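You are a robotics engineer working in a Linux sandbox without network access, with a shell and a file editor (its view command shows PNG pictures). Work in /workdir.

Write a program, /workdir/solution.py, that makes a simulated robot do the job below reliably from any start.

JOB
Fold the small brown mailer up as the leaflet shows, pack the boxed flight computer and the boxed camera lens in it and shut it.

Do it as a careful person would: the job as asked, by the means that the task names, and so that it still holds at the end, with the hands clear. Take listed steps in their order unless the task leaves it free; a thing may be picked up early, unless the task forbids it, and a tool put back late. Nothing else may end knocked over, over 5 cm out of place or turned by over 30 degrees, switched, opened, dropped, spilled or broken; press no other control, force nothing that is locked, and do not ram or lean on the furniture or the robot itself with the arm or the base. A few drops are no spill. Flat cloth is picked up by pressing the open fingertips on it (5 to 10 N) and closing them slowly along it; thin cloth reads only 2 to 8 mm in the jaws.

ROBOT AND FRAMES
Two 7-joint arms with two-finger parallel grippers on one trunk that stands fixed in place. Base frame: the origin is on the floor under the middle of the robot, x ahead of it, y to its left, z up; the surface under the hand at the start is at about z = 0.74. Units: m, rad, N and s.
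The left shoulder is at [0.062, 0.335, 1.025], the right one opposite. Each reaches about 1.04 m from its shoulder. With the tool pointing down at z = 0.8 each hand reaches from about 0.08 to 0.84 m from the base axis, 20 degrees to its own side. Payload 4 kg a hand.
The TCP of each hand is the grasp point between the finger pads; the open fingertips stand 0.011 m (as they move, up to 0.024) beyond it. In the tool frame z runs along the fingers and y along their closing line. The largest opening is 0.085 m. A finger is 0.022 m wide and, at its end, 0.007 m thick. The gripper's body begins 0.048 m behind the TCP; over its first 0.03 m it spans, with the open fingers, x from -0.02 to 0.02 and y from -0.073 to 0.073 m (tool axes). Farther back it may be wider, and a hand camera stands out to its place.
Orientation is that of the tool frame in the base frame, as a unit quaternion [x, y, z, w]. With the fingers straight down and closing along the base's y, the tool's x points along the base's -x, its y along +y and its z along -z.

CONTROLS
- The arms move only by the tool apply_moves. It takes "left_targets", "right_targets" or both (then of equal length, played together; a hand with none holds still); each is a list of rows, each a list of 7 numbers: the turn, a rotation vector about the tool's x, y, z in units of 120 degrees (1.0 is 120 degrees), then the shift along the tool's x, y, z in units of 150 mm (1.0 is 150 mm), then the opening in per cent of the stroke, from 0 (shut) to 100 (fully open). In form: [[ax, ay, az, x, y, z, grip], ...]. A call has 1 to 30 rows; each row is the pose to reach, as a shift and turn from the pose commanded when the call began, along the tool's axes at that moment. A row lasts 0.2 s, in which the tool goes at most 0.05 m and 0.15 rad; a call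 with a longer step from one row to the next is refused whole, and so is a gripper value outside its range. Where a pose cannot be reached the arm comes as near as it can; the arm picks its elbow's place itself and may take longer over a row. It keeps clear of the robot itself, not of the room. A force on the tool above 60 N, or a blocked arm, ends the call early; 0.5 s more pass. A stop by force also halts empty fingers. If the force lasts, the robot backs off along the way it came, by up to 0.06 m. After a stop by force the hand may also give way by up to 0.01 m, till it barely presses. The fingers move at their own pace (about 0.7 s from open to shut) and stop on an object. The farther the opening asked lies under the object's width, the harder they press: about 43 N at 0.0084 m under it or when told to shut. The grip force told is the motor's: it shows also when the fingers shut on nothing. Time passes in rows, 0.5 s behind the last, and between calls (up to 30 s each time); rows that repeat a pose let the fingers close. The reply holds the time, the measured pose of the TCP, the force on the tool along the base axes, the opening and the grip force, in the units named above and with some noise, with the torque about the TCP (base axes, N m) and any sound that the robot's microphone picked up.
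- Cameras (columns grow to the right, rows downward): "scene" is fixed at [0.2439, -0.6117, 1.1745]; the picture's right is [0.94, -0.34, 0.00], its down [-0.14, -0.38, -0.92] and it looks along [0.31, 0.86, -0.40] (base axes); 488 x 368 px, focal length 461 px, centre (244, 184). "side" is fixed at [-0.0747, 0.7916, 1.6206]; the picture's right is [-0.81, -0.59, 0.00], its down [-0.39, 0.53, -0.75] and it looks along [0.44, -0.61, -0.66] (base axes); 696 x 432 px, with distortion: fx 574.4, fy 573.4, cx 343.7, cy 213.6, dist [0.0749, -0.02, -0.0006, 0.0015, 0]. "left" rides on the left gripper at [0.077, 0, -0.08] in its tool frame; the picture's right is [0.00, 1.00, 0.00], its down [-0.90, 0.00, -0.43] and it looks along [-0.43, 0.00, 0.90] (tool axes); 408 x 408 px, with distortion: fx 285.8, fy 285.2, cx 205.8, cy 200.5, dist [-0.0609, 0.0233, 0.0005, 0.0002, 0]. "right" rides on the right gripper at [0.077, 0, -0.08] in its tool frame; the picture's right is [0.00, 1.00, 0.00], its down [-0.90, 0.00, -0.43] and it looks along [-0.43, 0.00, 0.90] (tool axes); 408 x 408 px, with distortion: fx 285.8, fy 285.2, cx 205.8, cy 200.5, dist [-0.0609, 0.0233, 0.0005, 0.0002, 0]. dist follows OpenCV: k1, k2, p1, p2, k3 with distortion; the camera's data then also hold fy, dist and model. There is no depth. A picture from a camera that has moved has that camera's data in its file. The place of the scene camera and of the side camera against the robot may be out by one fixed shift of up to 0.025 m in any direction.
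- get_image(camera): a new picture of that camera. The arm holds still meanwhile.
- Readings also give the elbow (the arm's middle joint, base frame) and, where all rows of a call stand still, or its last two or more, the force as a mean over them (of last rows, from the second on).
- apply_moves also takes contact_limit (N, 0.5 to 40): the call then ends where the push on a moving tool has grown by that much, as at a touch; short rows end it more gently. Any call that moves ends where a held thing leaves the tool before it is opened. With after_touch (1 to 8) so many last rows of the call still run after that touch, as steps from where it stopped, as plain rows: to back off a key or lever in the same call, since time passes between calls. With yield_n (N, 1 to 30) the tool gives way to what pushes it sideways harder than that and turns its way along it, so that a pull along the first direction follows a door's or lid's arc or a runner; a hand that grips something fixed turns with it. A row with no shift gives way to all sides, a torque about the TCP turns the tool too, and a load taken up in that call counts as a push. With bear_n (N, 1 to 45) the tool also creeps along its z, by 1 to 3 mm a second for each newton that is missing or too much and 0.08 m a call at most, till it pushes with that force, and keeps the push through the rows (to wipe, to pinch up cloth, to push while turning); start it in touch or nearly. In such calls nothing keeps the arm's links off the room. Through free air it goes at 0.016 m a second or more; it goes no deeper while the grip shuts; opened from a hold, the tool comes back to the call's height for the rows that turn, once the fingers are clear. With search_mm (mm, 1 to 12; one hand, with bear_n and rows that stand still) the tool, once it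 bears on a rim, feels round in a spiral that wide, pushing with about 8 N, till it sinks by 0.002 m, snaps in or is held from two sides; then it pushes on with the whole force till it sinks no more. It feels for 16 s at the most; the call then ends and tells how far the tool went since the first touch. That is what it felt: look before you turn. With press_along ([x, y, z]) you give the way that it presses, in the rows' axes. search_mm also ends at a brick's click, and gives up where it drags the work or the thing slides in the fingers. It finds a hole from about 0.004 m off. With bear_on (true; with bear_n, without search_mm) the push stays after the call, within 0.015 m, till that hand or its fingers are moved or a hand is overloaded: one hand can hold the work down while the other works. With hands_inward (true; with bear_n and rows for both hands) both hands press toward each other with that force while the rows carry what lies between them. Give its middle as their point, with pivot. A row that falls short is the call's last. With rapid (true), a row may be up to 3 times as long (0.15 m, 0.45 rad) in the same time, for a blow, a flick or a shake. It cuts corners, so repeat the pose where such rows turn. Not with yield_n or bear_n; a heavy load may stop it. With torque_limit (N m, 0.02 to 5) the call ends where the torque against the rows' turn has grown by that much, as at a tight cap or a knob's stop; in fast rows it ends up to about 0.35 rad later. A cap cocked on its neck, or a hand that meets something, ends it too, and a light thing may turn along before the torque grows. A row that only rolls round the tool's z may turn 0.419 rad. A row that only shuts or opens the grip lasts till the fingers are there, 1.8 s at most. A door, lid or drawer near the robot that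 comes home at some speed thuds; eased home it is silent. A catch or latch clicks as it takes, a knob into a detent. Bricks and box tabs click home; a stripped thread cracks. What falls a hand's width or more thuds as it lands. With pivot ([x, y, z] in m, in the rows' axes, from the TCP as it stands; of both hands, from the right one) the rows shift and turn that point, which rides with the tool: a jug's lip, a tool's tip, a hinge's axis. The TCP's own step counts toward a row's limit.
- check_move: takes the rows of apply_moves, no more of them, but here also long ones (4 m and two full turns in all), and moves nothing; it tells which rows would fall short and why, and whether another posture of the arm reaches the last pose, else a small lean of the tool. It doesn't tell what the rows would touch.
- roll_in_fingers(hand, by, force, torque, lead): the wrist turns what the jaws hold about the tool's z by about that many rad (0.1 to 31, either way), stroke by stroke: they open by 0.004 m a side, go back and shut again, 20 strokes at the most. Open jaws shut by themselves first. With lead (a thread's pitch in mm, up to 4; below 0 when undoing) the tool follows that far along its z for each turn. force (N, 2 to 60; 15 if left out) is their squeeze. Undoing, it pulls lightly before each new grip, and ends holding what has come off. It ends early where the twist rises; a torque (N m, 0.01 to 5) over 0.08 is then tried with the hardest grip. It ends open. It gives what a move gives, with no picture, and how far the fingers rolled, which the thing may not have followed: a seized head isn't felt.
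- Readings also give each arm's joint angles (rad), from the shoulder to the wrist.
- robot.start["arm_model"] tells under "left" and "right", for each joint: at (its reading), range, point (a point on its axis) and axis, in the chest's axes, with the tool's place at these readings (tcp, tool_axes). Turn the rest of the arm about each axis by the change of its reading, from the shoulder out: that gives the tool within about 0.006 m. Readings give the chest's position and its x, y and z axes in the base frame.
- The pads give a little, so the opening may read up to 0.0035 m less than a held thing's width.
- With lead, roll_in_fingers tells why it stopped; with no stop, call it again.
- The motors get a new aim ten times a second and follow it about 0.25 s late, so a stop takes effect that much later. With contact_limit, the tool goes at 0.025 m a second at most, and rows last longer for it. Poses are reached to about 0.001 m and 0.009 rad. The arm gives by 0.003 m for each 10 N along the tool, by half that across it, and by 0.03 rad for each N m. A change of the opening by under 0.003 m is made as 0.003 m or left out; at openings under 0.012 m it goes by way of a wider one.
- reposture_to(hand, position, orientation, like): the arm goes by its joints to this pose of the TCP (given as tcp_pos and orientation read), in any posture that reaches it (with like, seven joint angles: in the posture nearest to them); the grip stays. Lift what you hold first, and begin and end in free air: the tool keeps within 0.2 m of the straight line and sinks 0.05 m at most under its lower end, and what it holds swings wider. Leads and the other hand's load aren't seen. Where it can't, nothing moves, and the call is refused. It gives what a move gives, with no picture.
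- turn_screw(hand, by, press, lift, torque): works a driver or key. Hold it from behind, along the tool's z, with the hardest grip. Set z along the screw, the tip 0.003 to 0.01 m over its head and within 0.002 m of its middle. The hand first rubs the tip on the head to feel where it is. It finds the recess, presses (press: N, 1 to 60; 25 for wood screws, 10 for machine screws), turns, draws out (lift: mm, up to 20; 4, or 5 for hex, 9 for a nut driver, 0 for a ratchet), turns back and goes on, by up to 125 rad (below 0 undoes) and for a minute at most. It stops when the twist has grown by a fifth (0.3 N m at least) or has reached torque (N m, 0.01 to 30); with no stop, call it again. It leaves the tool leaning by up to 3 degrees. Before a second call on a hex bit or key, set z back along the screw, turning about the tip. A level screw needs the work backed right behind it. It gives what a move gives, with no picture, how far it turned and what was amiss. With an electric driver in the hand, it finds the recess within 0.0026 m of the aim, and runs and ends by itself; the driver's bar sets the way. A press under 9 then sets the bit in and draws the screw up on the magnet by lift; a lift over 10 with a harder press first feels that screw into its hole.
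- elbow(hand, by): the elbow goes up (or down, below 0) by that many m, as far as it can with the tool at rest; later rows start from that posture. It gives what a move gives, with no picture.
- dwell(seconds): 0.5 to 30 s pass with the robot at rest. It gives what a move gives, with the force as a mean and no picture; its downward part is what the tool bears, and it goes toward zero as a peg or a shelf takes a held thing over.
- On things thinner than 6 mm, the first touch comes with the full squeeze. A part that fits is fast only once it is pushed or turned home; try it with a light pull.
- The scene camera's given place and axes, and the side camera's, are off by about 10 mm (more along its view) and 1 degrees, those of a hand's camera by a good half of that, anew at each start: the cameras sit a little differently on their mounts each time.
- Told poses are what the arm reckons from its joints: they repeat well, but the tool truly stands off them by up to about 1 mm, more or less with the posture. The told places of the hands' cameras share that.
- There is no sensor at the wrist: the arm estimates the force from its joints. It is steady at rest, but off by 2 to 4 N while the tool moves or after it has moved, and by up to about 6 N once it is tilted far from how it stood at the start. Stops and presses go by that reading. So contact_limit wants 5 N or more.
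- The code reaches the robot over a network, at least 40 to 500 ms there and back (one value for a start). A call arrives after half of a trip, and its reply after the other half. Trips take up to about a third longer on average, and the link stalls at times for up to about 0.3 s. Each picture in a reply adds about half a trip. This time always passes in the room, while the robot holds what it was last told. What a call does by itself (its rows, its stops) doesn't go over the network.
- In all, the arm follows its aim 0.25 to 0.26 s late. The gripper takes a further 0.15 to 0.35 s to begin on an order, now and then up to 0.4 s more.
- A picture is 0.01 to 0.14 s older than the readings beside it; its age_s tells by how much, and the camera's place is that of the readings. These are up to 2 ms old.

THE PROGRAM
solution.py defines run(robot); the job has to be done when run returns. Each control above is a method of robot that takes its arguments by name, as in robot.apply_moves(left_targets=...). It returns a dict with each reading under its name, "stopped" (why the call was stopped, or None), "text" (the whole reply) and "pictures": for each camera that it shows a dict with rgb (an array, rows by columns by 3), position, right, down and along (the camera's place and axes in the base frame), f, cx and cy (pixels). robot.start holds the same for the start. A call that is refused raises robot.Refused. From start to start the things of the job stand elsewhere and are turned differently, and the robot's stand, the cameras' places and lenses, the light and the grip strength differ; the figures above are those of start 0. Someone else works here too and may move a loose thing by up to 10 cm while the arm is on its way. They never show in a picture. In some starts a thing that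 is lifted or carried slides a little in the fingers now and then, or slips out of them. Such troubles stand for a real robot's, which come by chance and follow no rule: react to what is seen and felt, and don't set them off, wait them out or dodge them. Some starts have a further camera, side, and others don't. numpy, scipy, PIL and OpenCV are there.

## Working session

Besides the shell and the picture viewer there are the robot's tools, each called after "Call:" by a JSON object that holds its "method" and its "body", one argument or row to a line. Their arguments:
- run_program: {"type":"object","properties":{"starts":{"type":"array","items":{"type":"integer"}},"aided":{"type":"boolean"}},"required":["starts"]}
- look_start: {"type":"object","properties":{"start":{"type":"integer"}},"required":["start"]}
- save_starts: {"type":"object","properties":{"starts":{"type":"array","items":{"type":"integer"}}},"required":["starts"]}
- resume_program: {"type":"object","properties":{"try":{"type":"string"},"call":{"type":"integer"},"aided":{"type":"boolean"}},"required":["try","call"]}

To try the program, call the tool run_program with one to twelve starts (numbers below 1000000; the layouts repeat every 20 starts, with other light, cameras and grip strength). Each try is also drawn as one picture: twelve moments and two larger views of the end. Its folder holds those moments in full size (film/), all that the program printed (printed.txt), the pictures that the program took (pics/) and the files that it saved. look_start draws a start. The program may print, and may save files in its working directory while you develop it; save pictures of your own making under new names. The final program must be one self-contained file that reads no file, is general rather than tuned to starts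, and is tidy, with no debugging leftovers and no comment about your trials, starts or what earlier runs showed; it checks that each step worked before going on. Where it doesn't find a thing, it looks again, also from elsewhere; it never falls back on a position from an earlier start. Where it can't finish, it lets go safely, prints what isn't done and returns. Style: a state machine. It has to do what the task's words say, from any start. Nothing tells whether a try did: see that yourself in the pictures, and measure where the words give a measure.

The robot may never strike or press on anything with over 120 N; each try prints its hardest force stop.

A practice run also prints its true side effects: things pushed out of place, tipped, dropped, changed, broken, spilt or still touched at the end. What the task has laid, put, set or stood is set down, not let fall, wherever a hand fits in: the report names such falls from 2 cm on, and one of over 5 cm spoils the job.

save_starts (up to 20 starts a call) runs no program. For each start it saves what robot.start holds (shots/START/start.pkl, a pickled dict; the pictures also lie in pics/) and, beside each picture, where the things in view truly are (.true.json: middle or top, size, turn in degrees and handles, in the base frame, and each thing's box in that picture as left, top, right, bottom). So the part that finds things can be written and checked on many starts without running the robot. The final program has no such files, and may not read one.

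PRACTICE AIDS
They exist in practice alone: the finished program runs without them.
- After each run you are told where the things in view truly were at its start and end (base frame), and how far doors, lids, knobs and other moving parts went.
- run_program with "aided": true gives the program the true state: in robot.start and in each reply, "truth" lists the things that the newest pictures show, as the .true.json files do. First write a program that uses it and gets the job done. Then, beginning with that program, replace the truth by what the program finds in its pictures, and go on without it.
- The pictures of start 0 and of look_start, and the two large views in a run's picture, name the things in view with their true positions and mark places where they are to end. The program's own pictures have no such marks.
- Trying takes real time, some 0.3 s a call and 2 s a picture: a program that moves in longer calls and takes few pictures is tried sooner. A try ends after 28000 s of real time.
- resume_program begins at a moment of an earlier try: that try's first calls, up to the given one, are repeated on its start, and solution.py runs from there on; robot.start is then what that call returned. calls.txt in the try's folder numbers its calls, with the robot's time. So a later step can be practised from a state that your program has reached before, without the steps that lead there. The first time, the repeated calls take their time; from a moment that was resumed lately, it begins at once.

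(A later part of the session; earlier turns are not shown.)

```bash
cd /workdir; ls; cat mk.sh; wc -l src/*.py dev/*.py; cat src/a_head.py src/b_motion.py
```

```text
__pycache__
dev
mk.sh
pics
runs
shots
solution.py
src
start0
summ.py
#!/bin/bash
# usage: mk.sh "lambda d:..., lambda d:..."
cd /workdir; cat src/a_head.py src/b_motion.py src/d_skills.py dev/armmodel.py dev/real.py > solution.py; echo "STEPS=[$1]" >> solution.py; python3 -m py_compile solution.py
   57 src/a_head.py
  251 src/b_motion.py
  259 src/c_vision.py
  366 src/d_skills.py
    1 dev/armmodel.py
   19 dev/exp1.py
   29 dev/exp2.py
   31 dev/exp3.py
   27 dev/exp4.py
   28 dev/exp5.py
   43 dev/exp6.py
   34 dev/exp7.py
   18 dev/geo.py
   74 dev/harness.py
    8 dev/hp.py
   59 dev/lib0.py
   94 dev/lib1.py
  178 dev/mock.py
   23 dev/ortho.py
   49 dev/real.py
   15 dev/show.py
   19 dev/vis.py
 1682 total
"""Folds the mailer, packs the two boxed parts in it and shuts it.

Lengths are in mm and angles in degrees unless noted; heights count from the table top.
The mailer's frame has its origin in the middle of the floor panel, u toward the lid and v to
the left.  Motions are written for the left hand and mirrored for the right one.
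"""
import cv2
import numpy as np
from scipy.spatial.transform import Rotation

LEFT, RIGHT = 1, -1
HAND = {LEFT: "left", RIGHT: "right"}
TABLE_Z = 740.0
STROKE = 85.0
PARK = (430.0, 330.0, 260.0)
EDGE_CONTRAST = 0.018


class StepFailed(Exception):
    """A step did not have the effect that it should have."""


def sin(degrees):
    return np.sin(np.radians(degrees))


def cos(degrees):
    return np.cos(np.radians(degrees))


def wrap(degrees, period=360.0):
    return (degrees + period / 2) % period - period / 2


def turned(degrees, xy):
    """The plane vector(s) xy turned counter-clockwise."""
    return np.asarray(xy, float) @ np.array([[cos(degrees), sin(degrees)], [-sin(degrees), cos(degrees)]])


def rotation(vector_degrees):
    return cv2.Rodrigues(np.radians(np.asarray(vector_degrees, float)))[0]


def rotation_vector(matrix):
    return Rotation.from_matrix(matrix).as_rotvec()


def grid(centre, spans, steps):
    """The points of a regular grid, one to a row."""
    lines = [c + step * np.arange(-(span // step), span // step + 1) for c, span, step in zip(centre, spans, steps)]
    return np.stack(np.meshgrid(*lines), -1).reshape(-1, len(lines))


def grown(mask, pixels):
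    return cv2.dilate(np.uint8(mask), np.ones((2 * pixels + 1,) * 2, np.uint8)) > 0


# ---------------------------------------------------------------- arms and hands
#
# A "key" is a hand pose as nine numbers: x, y, z of a chosen point at the fingertips; the
# compass bearing of the hand's camera; the wrist's lean toward x and toward y; the opening;
# and the place of that chosen point along the tool's x and y.

def fingertip_reach(opening):
    """How far the fingertips stand beyond the TCP."""
    return np.sqrt(57.5 ** 2 - (opening / 2 - 5.7) ** 2) - 33.2


def tool_pose(key):
    """TCP position (m) and tool axes of a key."""
    x, y, z, bearing, lean_x, lean_y, opening, at_x, at_y = key
    upright = np.array([[cos(bearing), sin(bearing), 0], [sin(bearing), -cos(bearing), 0], [0, 0, -1]])
    axes = rotation([-lean_y, lean_x, 0]) @ upright
    return ([x, y, z + TABLE_Z] - axes @ [at_x, at_y, fingertip_reach(opening)]) / 1000, axes


def key_of(side, tip, axes, opening):
    """The key of a hand whose fingertips are centred on tip."""
    wrist = -axes[:, 2]
    lean = wrist[:2] / max(np.linalg.norm(wrist[:2]), 1e-9) * np.degrees(np.arccos(np.clip(wrist[2], -1, 1)))
    camera = rotation([lean[1], -lean[0], 0]) @ axes[:, 0]
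    bearing = wrap(np.degrees(np.arctan2(camera[1], camera[0])) + 40 * side) - 40 * side
    return np.array([*tip, bearing, *lean, opening, 0, 0])


def moved(key, shift=(0, 0, 0), opening=None):
    key = key.copy()
    key[:3] += shift
    if opening is not None:
        key[6] = opening
    return key


def referred(key, at):
    """The same pose, told by another point at the fingertips."""
    return np.array([*key[:3] + tool_pose(key)[1][:, :2] @ (at - key[7:]), *key[3:7], *at])


def raised(key, height):
    return moved(key, (0, 0, max(0.0, height - key[2])))


def subdivided(start, keys, step, turn=0.12):
    """Keys from start on, no farther apart than step (mm) and turn (rad)."""
    out = []
    for key in keys:
        start = referred(start, key[7:])
        (p0, r0), (p1, r1) = tool_pose(start), tool_pose(key)
        swing = np.radians(np.linalg.norm(key[3:6] - start[3:6]))
        way = max(1000 * np.linalg.norm(p1 - p0), np.linalg.norm(key[:3] - start[:3]))
        n = int(max(1, np.ceil(way / step - 1e-6), np.ceil(swing / turn)))
        out += [start + (key - start) * i / n for i in range(1, n + 1)]
        start = key
    return out


class Arm:
    """Kinematics of one arm, used to pick postures that keep its joints off their ends."""

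    def __init__(self, model, chest, side):
        self.side = side
        self.at = np.array(model["at"])
        self.axes = np.array(model["axis"]) / np.linalg.norm(model["axis"], axis=1)[:, None]
        self.points = np.array(model["point"]) + chest
        self.low, self.high = np.array(model["range"]).T
        self.tcp = np.array(model["tcp"]) + chest
        self.tool = Rotation.from_matrix(np.array(model["tool_axes"]).T).as_matrix()

    def forward(self, q):
        """TCP, tool axes, joint points and joint axes for a batch of postures."""
        frame, origin = np.tile(np.eye(3), (len(q), 1, 1)), np.zeros((len(q), 3))
        points, axes = [], []
        for axis, point, angle in zip(self.axes, self.points, (q - self.at).T[:, :, None, None]):
            points.append(frame @ point + origin)
            axes.append(frame @ axis)
            k = np.cross(np.eye(3), axis)
            frame = frame @ (np.eye(3) + np.sin(angle) * k + (1 - np.cos(angle)) * k @ k)
            origin = points[-1] - frame @ point
        return frame @ self.tcp + origin, frame @ self.tool, np.stack(points, 1), np.stack(axes, 1)

    def reach(self, q, key, rounds):
        """The postures q moved to the key by the least joint motion, and how awkward each is."""
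        position, orientation = tool_pose(key)
        for _ in range(rounds):
            tcp, tool, points, axes = self.forward(q)
            miss = np.hstack([position - tcp, 0.3 * rotation_vector(orientation @ tool.transpose(0, 2, 1))])
            jacobian = np.concatenate([np.cross(axes, tcp[:, None] - points), 0.3 * axes], 2)
            normal = jacobian.transpose(0, 2, 1) @ jacobian + 1e-4 * np.eye(6)
            step = (jacobian @ np.linalg.solve(normal, miss[..., None]))[..., 0]
            q = np.clip(q + step / np.maximum(1, abs(step).max(1, keepdims=True) / 0.5), self.low, self.high)
        room = np.minimum(q - self.low, self.high - q)
        elbow = points[:, 3]
        cost = (np.exp(-room / 0.15).sum(1) * 3 + np.exp(-(q[:, 5] / 0.3) ** 2) + 0.1 * q[:, 2] ** 2
                + 8 * np.maximum(0, 0.17 - self.side * elbow[:, 1]) + 8 * np.maximum(0, 1.15 - elbow[:, 2]))
        return q, cost + 300 * np.maximum(0, np.linalg.norm(miss, axis=1) - 0.003)

    def follow(self, q, start, keys):
        """The postures q at the end of the keys, and the worst awkwardness on the way."""
        worst = np.zeros(len(q))
        for key in subdivided(start, keys, 50, 0.2):
            q, cost = self.reach(q, key, 3)
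            worst = np.maximum(worst, cost)
        return q, worst

    def postures(self, keys):
        """Postures at the first key, led by the one from which the others are followed most easily."""
        seeds = np.array([[0.5, 0.5, swivel, 1.7, roll, bend, spin] for swivel in (-0.9, -0.45, 0, 0.45, 0.9)
                          for roll in (-2.2, -1, 0, 1, 2.2) for bend in (-1.1, 1.1) for spin in (-1.8, 0, 1.8)])
        q, cost = self.reach(seeds, keys[0], 20)
        worst = np.maximum(cost, self.follow(q, keys[0], keys[1:])[1])
        order = worst.argsort()
        return q[order], worst[order]


class Hands:
    """Moves the hands through keys and keeps track of what they were last told."""

    def __init__(self, robot):
        self.robot = robot
        self.reading = robot.start
        chest = np.array(robot.start["chest position"])
        self.arm = {side: Arm(robot.start["arm_model"][name], chest, side) for side, name in HAND.items()}
        self.key = {side: self.measured_key(side) for side in HAND}
        self.aim = {side: self.pose(side) for side in HAND}
        self.clear_z = 230.0
        self.clicks = 0

    def read(self, side, what):
        return np.array(self.reading[f"{HAND[side]}_{what}"], float)

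    def opening(self, side):
        return 1000 * float(self.read(side, "grip_width"))

    def pose(self, side):
        return self.read(side, "tcp_pos"), Rotation.from_quat(self.read(side, "orientation")).as_matrix()

    def measured_key(self, side):
        position, axes = self.pose(side)
        opening = np.clip(self.opening(side), 0, STROKE)
        return key_of(side, 1000 * position + axes[:, 2] * fingertip_reach(opening) - [0, 0, TABLE_Z], axes, opening)

    def lag(self, side):
        """Where the hand is, less where it was sent."""
        return 1000 * (self.read(side, "tcp_pos") - tool_pose(self.key[side])[0])

    def settle(self, side):
        """Takes the hand's measured place for the commanded one; exact when it bears no load."""
        self.key[side] = moved(self.key[side], self.lag(side))
        self.aim[side] = self.read(side, "tcp_pos"), self.aim[side][1]

    def rows(self, side, keys):
        p0, r0 = self.aim[side]
        return [[*rotation_vector(r0.T @ r) / np.radians(120), *r0.T @ (p - p0) / 0.15, 100 * key[6] / STROKE]
                for key, (p, r) in zip(keys, map(tool_pose, keys))]

    def call(self, plan, **options):
        """One call with the keys that the plan gives for each hand; tells how many of them are left."""
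        self.reading = self.robot.apply_moves(**{HAND[side] + "_targets": self.rows(side, keys) for side, keys in plan.items()},
                                              **options)
        self.clicks += "click" in self.reading["text"]
        whole = not self.reading["stopped"] and "out of reach" not in self.reading["text"]
        for side, keys in plan.items():
            if whole:
                self.key[side], self.aim[side], left = keys[-1], tool_pose(keys[-1]), 0
            else:
                p0, r0 = self.aim[side] = self.pose(side)
                nearest = int(np.argmin([np.linalg.norm(p - p0) + 0.1 * np.linalg.norm(r - r0) for p, r in map(tool_pose, keys)]))
                self.key[side], left = keys[nearest], len(keys) - nearest
                self.settle(side)
        return left

    def send(self, side, keys, **options):
        """Plays up to 30 keys, and takes them up again where the fingers have merely lost touch."""
        for _ in range(12):
            left = self.call({side: keys}, **options)
            if not left or (self.reading["stopped"] and "contact_limit" in options):
                return
            if "left the tool" not in str(self.reading["stopped"]):
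                break
            self.note(side, "left the tool", left, len(keys))
            keys = keys[-left:]
        raise StepFailed(f"the {HAND[side]} hand was held up")

    def move(self, side, *keys, step=40.0):
        """Goes through the keys, by at most step mm in each row."""
        self.play(side, subdivided(self.key[side], keys, step))

    def play(self, side, rows):
        for first in range(0, len(rows), 30):
            self.send(side, rows[first:first + 30])

    def shift(self, side, shift, step=40.0):
        self.move(side, moved(self.key[side], shift), step=step)

    def set_opening(self, side, opening):
        self.send(side, [moved(self.key[side], opening=opening)] * 2)

    def wait(self, seconds):
        self.reading = self.robot.dwell(seconds=seconds)

    def touch(self, side, shift, force=6):
        """Moves by shift at most, and tells whether it stopped at something."""
        self.send(side, subdivided(self.key[side], [moved(self.key[side], shift)], 3)[:30], contact_limit=force)
        return bool(self.reading["stopped"])

    def bear(self, side, force, direction, rows=None, stay=False):
        """Pushes in a direction of the base frame, standing still or going through rows."""
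        along = tool_pose(self.key[side])[1].T @ direction
        self.send(side, rows or [self.key[side]] * 4, bear_n=force, press_along=list(along), **({"bear_on": True} if stay else {}))
        self.settle(side)

    def park(self, side):
        """Takes the hand up and over to its own side."""
        here = self.key[side]
        self.move(side, raised(here, self.clear_z), np.array([PARK[0], side * PARK[1], PARK[2], *here[3:]]))

    def approach(self, side, keys):
        """Travels to the first key, arriving in a posture that suits all of them."""
        arm, here = self.arm[side], self.key[side]
        way = [raised(keys[0], self.clear_z), *keys]
        home = np.array([PARK[0], side * PARK[1], PARK[2], *keys[0][3:]])
        postures, costs = arm.postures([home, *way])
        lead = [raised(here, self.clear_z)]
        if abs(home[3] - here[3]) > 30:
            lead += [np.array([*home[:3], *here[3:]]), home]
        as_it_is = arm.follow(self.read(side, "joint angles")[None], here, [*lead, *way])[1][0]
        if costs[0] > 1 or as_it_is > costs[0] + 0.4: self.note(side, 'approach', round(costs[0], 2), round(as_it_is, 2))
        if as_it_is < costs[0] + 0.4:
            self.move(side, *lead, *way[:2])
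            return
        self.park(side)
        position, axes = tool_pose(moved(home, opening=here[6]))
        for posture in postures[costs < costs[0] + 1][:6]:
            try:
                self.reading = self.robot.reposture_to(hand=HAND[side], position=list(position), like=list(posture),
                                                       orientation=list(Rotation.from_matrix(axes).as_quat()))
            except self.robot.Refused:
                self.note(side, 'refused', posture.round(1))
                continue
            self.key[side], self.aim[side] = moved(home, opening=here[6]), (position, axes)
            self.move(side, *way[:2])
            return
        raise StepFailed(f"the {HAND[side]} arm found no way into its posture")

    def note(self, *what):
        pass
```

```bash
cd /workdir; cat src/d_skills.py
```

```text
# ---------------------------------------------------------------- folding

SET_TIME = 8
PACK_LEAN = (15, 16)


class Folder:
    def key(self, side, u, v, z, bearing=0, lean=(0, 0), opening=0, at=(0, 0)):
        """A key given in the mailer's frame; at is the chosen fingertip point of the upright hand, in u and v."""
        x, y, yaw = self.mailer.place
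        bearing, at_u, at_v = side * bearing, at[0], side * at[1]
        return np.array([*(x, y) + turned(yaw, [u, side * v]), z, bearing + yaw, *turned(yaw, [lean[0], side * lean[1]]),
                         opening, at_u * cos(bearing) + at_v * sin(bearing), at_u * sin(bearing) - at_v * cos(bearing)])

    def way(self, side, u, v, z):
        """A direction given in the mailer's frame."""
        return np.array([*turned(self.mailer.place[2], [u, side * v]), z])

    def press_down(self, side, key, force=38, then=()):
        hands = self.hands
        hands.approach(side, [moved(key, (0, 0, 10)), key, *then])
        if not hands.touch(side, (0, 0, -25)):
            raise StepFailed("nothing to press on")
        hands.bear(side, force, (0, 0, -1), stay=True)

    def hold(self, side, u, v, lean):
        self.press_down(side, self.key(side, u, v, 3, bearing=90, lean=(0, lean), at=(0, 11)))

    def hold_floor(self, side):
        self.press_down(side, self.key(side, -5, 55, 3, bearing=-180, lean=(-15, 25), at=(-11, 6.5)))

    def let_go(self, side):
        hands = self.hands
        lifted = moved(hands.key[side], (0, 0, 20))
        hands.move(side, lifted, moved(lifted, -70 * tool_pose(lifted)[1][:, 2]), step=15)
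        hands.settle(side)

    def slide(self, x):
        """Slides the blank under a fingertip of each hand toward (x, 0), the lid pointing away from the robot."""
        hands, start = self.hands, np.array(self.mailer.place)
        turn = np.clip(-start[2], -60, 60)
        nearer = np.array([min(x, start[0]), start[1], start[2]])
        end = np.array([x, 0, start[2] + turn])
        end = start + (end - start) * 1.15
        places = [a + (b - a) * t for a, b in ((start, nearer), (nearer, end))
                  for t in np.linspace(0, 1, 2 + int(np.linalg.norm((b - a) * (1, 1, 2)) / 12))[1:]]

        def finger(side, place):
            return np.array([*place[:2] + turned(place[2] - start[2] - turn / 2, (0, 92 * side)), 3, 0, 0, 0, 0, 0, 0])
        for side in HAND:
            hands.approach(side, [moved(finger(side, start), (0, 0, 10)), finger(side, end)])
            if not hands.touch(side, (0, 0, -25)):
                raise StepFailed("nothing to press on")
        for first in range(0, len(places), 28):
            part = places[first:first + 28]
            plan = {side: [finger(side, place) for place in [*part, part[-1], part[-1]]] for side in HAND}
            hands.call({side: [moved(key, (0, 0, hands.key[side][2] - 3)) for key in keys] for side, keys in plan.items()}, bear_n=12)
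            for side in HAND:
                hands.settle(side)
                self.log('slid', side)
        for side in HAND:
            self.let_go(side)
        for side in HAND:
            hands.park(side)

    def crank(self, side, start, inward, radius, then=(), angle=75):
        """Lifts a flat flap by its edge, then lets it spring back to about half the angle."""
        hands = self.hands
        hands.approach(side, [moved(start, -5 * inward + (0, 0, 12)), start, *then])
        if not hands.touch(side, (0, 0, -25)):
            raise StepFailed("no table")
        hands.shift(side, 4 * inward + (0, 0, 0.3))
        hands.bear(side, 12, inward)
        self.log('push', side)

        def arc(a, r=radius):
            return inward * (radius - r * cos(a)) + (0, 0, r * sin(a))
        for a in range(0, angle, 15):
            rows = [moved(hands.key[side], arc(b) - arc(a)) for b in np.linspace(a, a + 15, 11)[1:]]
            hands.bear(side, 12, inward * cos(a + 7) - (0, 0, sin(a + 7)), rows)
            self.log('crank', side)
            if np.linalg.norm(hands.key[side][:3] - rows[-1][:3]) > 9:
                raise StepFailed("the finger slipped off the flap")
        hands.move(side, moved(start, arc(55, radius + 4)), moved(start, arc(35, radius + 10)), step=6)
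        hands.settle(side)
        self.log('released', side)

    @staticmethod
    def catch_path(length):
        """Distances from the hinge and heights by which an upright finger rights a half-raised flap.

        It first rises faster than the flap's edge does, so that friction lifts the edge."""
        return length * np.array([(1.02, 0.08), (0.92, 0.08), (0.76, 0.42), (0.56, 0.66), (0.28, 0.76), (0.03, 0.76)])

    def lift_lid(self, side):
        hands = self.hands

        def far_pad(out, z, opening=STROKE, lean=4):
            return self.key(side, 210.1 + out, 0, z, bearing=90, lean=(lean, 0), opening=opening, at=(opening / 2, 0))

        def pinch(angle, lean, opening=0):
            reach = 159.5
            return self.key(side, 51.4 + reach * cos(angle) - 26 * sin(lean), 0, 1.5 + reach * sin(angle) + 26 * cos(lean),
                            bearing=90, lean=(-lean, 0), opening=opening)
        arc = [pinch(a, np.interp(a, [0, 60], [15, 22])) for a in range(0, 111, 5)]
        hands.clear_z = 100
        self.hold(-side, 165, 40, 38)
        self.crank(side, far_pad(53.9, 0), self.way(side, -1, 0, 0), 53.9, arc)
        hands.move(side, *[far_pad(*p) for p in self.catch_path(53.9)], step=4)
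        self.log('righted', side)
        hands.move(side, far_pad(1.5, 27, 50, 0), far_pad(1.5, 27, 8, 0), step=3)
        hands.move(side, pinch(0, 0, 8))
        hands.set_opening(side, 0)
        self.log('pinched', side)
        self.let_go(-side)
        self.press_down(-side, self.key(-side, -40, 78, 3, bearing=-180, lean=(18, 42), at=(11, 6.5)))
        for i in range(0, len(arc), 6):
            hands.move(side, *arc[i:i + 6], step=8)
            self.log('rise', side)
        hands.move(side, *arc[:11:-1], pinch(56, 20), step=15)
        hands.set_opening(side, 40)
        self.log('open', side)
        hands.shift(side, self.way(side, -15, 0, 45))
        hands.clear_z = 200
        self.let_go(-side)
        hands.park(side)
        hands.park(-side)

    def fold_front_wall(self, side):
        hands = self.hands
        hands.clear_z = 200
        self.press_down(-side, self.key(-side, 28, 32, 3, lean=(0, 30), at=(0, 6.5)))

        def finger(out, z, v=28):
            return self.key(side, -51.4 - out, v, z, at=(11, 0))

        def behind(angle, radius=46):
            return finger(radius * cos(angle) + 1.5 * sin(angle), 1.5 + radius * sin(angle) - 1.5 * cos(angle))
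        sweep = [behind(a) for a in np.linspace(94, 161, 12)]
        self.crank(side, finger(59.3, 0, -24), self.way(side, 1, 0, 0), 59.3, sweep)
        self.look()
        sweep = [behind(a) for a in np.linspace(94, 161, 12)]
        hands.move(side, finger(62, 35), *[finger(*p) for p in self.catch_path(59.3)[:1]])
        hands.move(side, *[finger(*p) for p in self.catch_path(59.3)], *sweep, step=4)
        hands.wait(SET_TIME)
        self.log('over', side)
        hands.move(side, *sweep[::-3], behind(65, 54), behind(60, 75), step=10)
        self.log('back', side)
        hands.park(side)
        self.let_go(-side)

    def fold_back_wall(self, side):
        hands = self.hands
        hands.clear_z = 200
        self.hold(-side, -15, 128, 40)

        def finger(angle, radius, below=0, v=-40):
            return self.key(side, 51.4 + radius * cos(angle) + 1.5 * sin(angle), v,
                            radius * sin(angle) - 1.5 * cos(angle) + 1.5 - below, lean=(0, 20), at=(-11, 0))
        rise = [finger(a, 160, np.interp(a, [43, 85], [26, 14])) for a in range(43, 91, 5)]
        over = [finger(a, 145) for a in range(95, 131, 5)]
        press = [finger(a, 48) for a in range(130, 163, 4)]
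        hands.approach(side, [moved(rise[0], self.way(side, 22, 0, 0)), *rise, *over, *press])
        for part in (rise, over, press):
            hands.move(side, *part, step=8)
            self.log('rise', side)
        hands.wait(SET_TIME)
        self.log('over', side)
        hands.move(side, *press[::-2], *over[::-2], *rise[:3:-2], finger(55, 175), step=15)
        self.log('back', side)
        hands.clear_z = 230
        hands.park(side)
        self.let_go(-side)
        hands.park(-side)

    def fold_ear(self, side, end):
        """Sweeps an ear of the back (end 1) or front (end -1) wall far round, low down where the wall is stiff."""
        hands = self.hands

        def finger(angle, radius=35, z=12):
            clear = 11 * abs(cos(angle)) + 4.6 * abs(sin(angle)) + 1.5
            return self.key(side, end * (53.5 - radius * sin(angle) + clear * cos(angle)),
                            84.8 + radius * cos(angle) + clear * sin(angle), z, bearing=-180,
                            lean=(np.interp(angle, [20, 90], [4, -12]) if end > 0 else 0, 45))
        sweep = [finger(a) for a in np.linspace(-30, 153, 24)]
        start = moved(sweep[0], self.way(side, 22 * end, 38, 0))
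        sweep[0] = moved(sweep[0], self.way(side, 22 * end, 0, 0))
        hands.approach(side, [start, *sweep])
        hands.move(side, *sweep, step=8)
        hands.wait(SET_TIME)
        self.log('ear', side)
        hands.move(side, *sweep[:12:-2], finger(60, 40), finger(35, 50, 20), step=15)
        self.log('back', side)

    def roll_side_wall(self, side):
        hands = self.hands

        def outer_pad(out, z):
            return self.key(side, 0, 154 + out, z, bearing=-180, lean=(0, 4), opening=STROKE, at=(0, STROKE / 2))

        def inner_pad(v, z, lean, opening=0):
            return self.key(side, 0, v, z, bearing=-180, lean=(np.interp(z + 2 * (100 - v), [0, 60], [0, -12]), lean), opening=opening,
                            at=(0, -opening / 2))

        def at_fold(angle, lean, opening=0):
            corner = (88.1, 1.5) + turned(angle, (np.interp(angle, [0, 30], [78, 74]), np.interp(angle, [0, 30], [12, 10])))
            return inner_pad(*corner + turned(-lean, (6.5, 0)), lean, opening)
        catch = [inner_pad(220, 12, 49), inner_pad(190, 10, 49)]
        rise = [at_fold(a, np.interp(a, [32, 72], [49, 27])) for a in range(0, 73, 8)]
        spread = [at_fold(72, 27, w) for w in range(12, 46, 3)]
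        wrap_over = [inner_pad(*p) for p in ((103, 73, 46, 45), (86, 75, 46, 45), (70, 73, 45, 45), (58, 68, 32, 42), (54, 62, 22, 42),
                                             (56, 50, 8, 37), (62, 38, 0, 30))]
        wrap_over += [self.key(side, u, v, z, bearing=-180, lean=(lean, 0), opening=opening)
                      for u, v, z, lean, opening in ((18, 81, 33, -28, 22), (32, 84.5, 26, -42, 14))]
        self.crank(side, outer_pad(59.1, 0), self.way(side, 0, -1, 0), 59.1, [*catch, *rise, *wrap_over])
        hands.shift(side, self.way(side, 0, 10, 45))
        hands.move(side, moved(catch[0], (0, 0, 45)), catch[0])
        hands.move(side, *catch, *rise, step=6)
        hands.move(side, *spread)
        hands.move(side, *wrap_over, step=3)
        self.log('in', side)
        hands.set_opening(side, 0)
        hands.wait(2)
        self.log('shut', side)
        self.seat_side_wall(side)

    def seat_side_wall(self, side):
        """Leans on the rolled wall with the palm and squeezes it until its tab clicks home; the hand stays on it."""
        hands, clicks = self.hands, self.hands.clicks
        hands.set_opening(side, 16)
        hands.touch(side, (0, 0, -14), 8)
        hands.bear(side, 15, (0, 0, -1))
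        for force in (20, 28, 32, 36, 40):
            hands.set_opening(side, 26)
            hands.bear(side, force, (0, 0, -1))
            self.log(f'bear{force}', side)
            hands.set_opening(side, 0)
            self.log(f'shut{force}', side)
            if hands.clicks > clicks:
                hands.bear(side, 25, (0, 0, -1), stay=True)
                return
        raise StepFailed("the side wall did not click home")

    def leave_side_wall(self, side):
        hands = self.hands
        hands.set_opening(side, 26)
        hands.shift(side, (0, 0, 12))
        hands.settle(side)
        hands.shift(side, self.way(side, -50, 0, 65), step=15)
        hands.settle(side)
        self.log('up', side)

    def pick(self, side, thing):
        hands = self.hands
        x, y, yaw = thing.place
        bearing = wrap(yaw + 140 * side, 180) - 140 * side

        def grasp(z, opening):
            return np.array([x, y, z, bearing, *turned(bearing, (PACK_LEAN[0], 0)), opening, 0, 0])
        wide = min(thing.width + 30, STROKE)
        hands.approach(side, [grasp(50, wide), grasp(9.5, wide)])
        hands.move(side, grasp(9.5, thing.width + 12), step=10)
        hands.set_opening(side, thing.width - 6)
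        hands.key[side][6] = thing.width - 6
        self.log('grip', side)

    def pack(self, side, thing):
        hands = self.hands
        self.pick(side, thing)
        opening = hands.key[side][6]
        flat = self.key(side, 4, thing.width / 2 - 60, 9.5, bearing=-180, lean=(-PACK_LEAN[0], 0), opening=opening)
        tilt = rotation(self.way(side, -side * PACK_LEAN[1], 0, 0))
        axis = tilt @ tool_pose(flat)[1]
        down = key_of(side, flat[:3] + (0, 0, 3 + thing.width / 2 * sin(PACK_LEAN[1])), axis, opening)
        over = moved(down, -95 * axis[:, 2])
        hands.shift(side, (0, 0, over[2] - 9.5), step=20)
        self.log('lifted', side)
        here = hands.key[side]
        hands.move(side, np.array([*here[:3], *over[3:]]), over, moved(down, -12 * axis[:, 2]), step=20)
        self.log('over', side)
        hands.touch(side, 16 * axis[:, 2], 5)
        self.log('down', side)
        hands.set_opening(side, thing.width + 7)
        self.log('open', side)
        hands.move(side, moved(over, opening=thing.width + 7), step=20)
        self.log('out', side)
        hands.park(side)

    def hold_side_wall(self, side):
        hands = self.hands
        grip = self.key(side, 0, 84.7, 36, bearing=-180, lean=(-38, 0), opening=32)
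        hands.approach(side, [moved(grip, self.way(side, -35, 0, 50)), grip])
        hands.move(side, grip, step=12)
        hands.set_opening(side, 0)
        self.log('held', side)

    def fold_wing(self, side):
        """Sweeps a wing of the upright lid far round, so that it stays square to the lid."""
        hands = self.hands

        def finger(angle, radius=38, z=97):
            clear = 11 * abs(cos(angle)) + 4.2 * abs(sin(angle)) + 1.5
            return self.key(side, 52.5 - radius * sin(angle) + clear * cos(angle), 77.2 + radius * cos(angle) + clear * sin(angle),
                            z, bearing=-180, lean=(np.interp(angle, [20, 90], [4, -12]), 48))
        sweep = [finger(a) for a in np.linspace(-10, 166, 24)]
        sweep[0] = moved(sweep[0], self.way(side, 12, 0, 0))
        hands.approach(side, [moved(sweep[0], self.way(side, 0, 45, 0)), *sweep])
        for i in range(0, 24, 6):
            hands.move(side, *sweep[i:i + 6], step=8)
            self.log('wing', side)
        hands.wait(SET_TIME)
        hands.move(side, *sweep[:13:-2], finger(70, 40), finger(50, 70), step=15)
        self.log('back', side)

    def crease_tuck(self, side):
        """Bends the tuck of the upright lid forward, with the fingertip on its edge."""
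        hands = self.hands

        def finger(angle):
            edge = 11 if angle > 105 else 0
            u, z = (53, 159.5) + turned(angle, (1, 53 - edge))
            return self.key(side, u, 0, z, bearing=-180, lean=(-15, 0), at=(edge, 0))
        sweep = [finger(a) for a in range(31, 122, 5)]
        hands.approach(side, [moved(sweep[0], (0, 0, 15)), *sweep])
        hands.move(side, *sweep, step=8)
        self.log('tuck', side)
        hands.move(side, *sweep[:2:-2], moved(finger(45), (0, 0, 25)), step=12)
        self.log('back', side)

    def shut_lid(self, side):
        """Takes lid and tuck between the fingertips like a wedge and swings them down until the tuck is in."""
        hands = self.hands
        hinge, edge = np.array([52.5, 60.7]), np.array([0.0, 99.5])

        def near_pad(bend, opening, angle=0):
            u, z = hinge + turned(angle, edge + turned(bend, (1.5, 31)))
            return self.key(side, u, 0, z, bearing=90, lean=(18 - angle, 0), opening=opening, at=(-opening / 2, 0))

        def far_pad(angle, opening, lean):
            u, z = hinge + turned(angle, (1.5, 76))
            return self.key(side, u, 0, z, bearing=90, lean=(lean, 0), opening=opening, at=(opening / 2, 0))
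        bend = [near_pad(b, 39) for b in range(45, 121, 5)]
        swing = [near_pad(120, 31, a) for a in range(0, 65, 2)]
        leave = [far_pad(np.interp(w, [31, 46], [64, 68]), w, np.interp(w, [31, 46], [-46, -22])) for w in range(34, 47, 3)]
        press = [far_pad(a, 46, np.interp(a, [68, 88], [-22, 10])) for a in range(70, 89, 2)]
        hands.approach(side, [moved(bend[0], (0, 0, 15)), *bend, *swing, *press])
        hands.move(side, *bend, step=3)
        self.log('bent', side)
        hands.move(side, near_pad(120, 35), swing[0], swing[0])
        self.log('wedge', side)
        for part in (swing[:12], swing[12:24], swing[24:], leave, press):
            hands.move(side, *part, step=6)
            self.log('shut', side)
        hands.wait(SET_TIME)
        hands.shift(side, (0, 0, 50), step=12)
        self.log('off', side)
        hands.move(side, self.key(side, -38, 0, 115, bearing=90))
        hands.touch(side, (0, 0, -60), 8)
        self.log('touch', side)
        hands.bear(side, 15, (0, 0, -1))
        self.log('home', side)
        hands.wait(20)
        hands.shift(side, (0, 0, 60), step=12)
        self.log('off', side)
        hands.wait(10)
        hands.park(side)
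```

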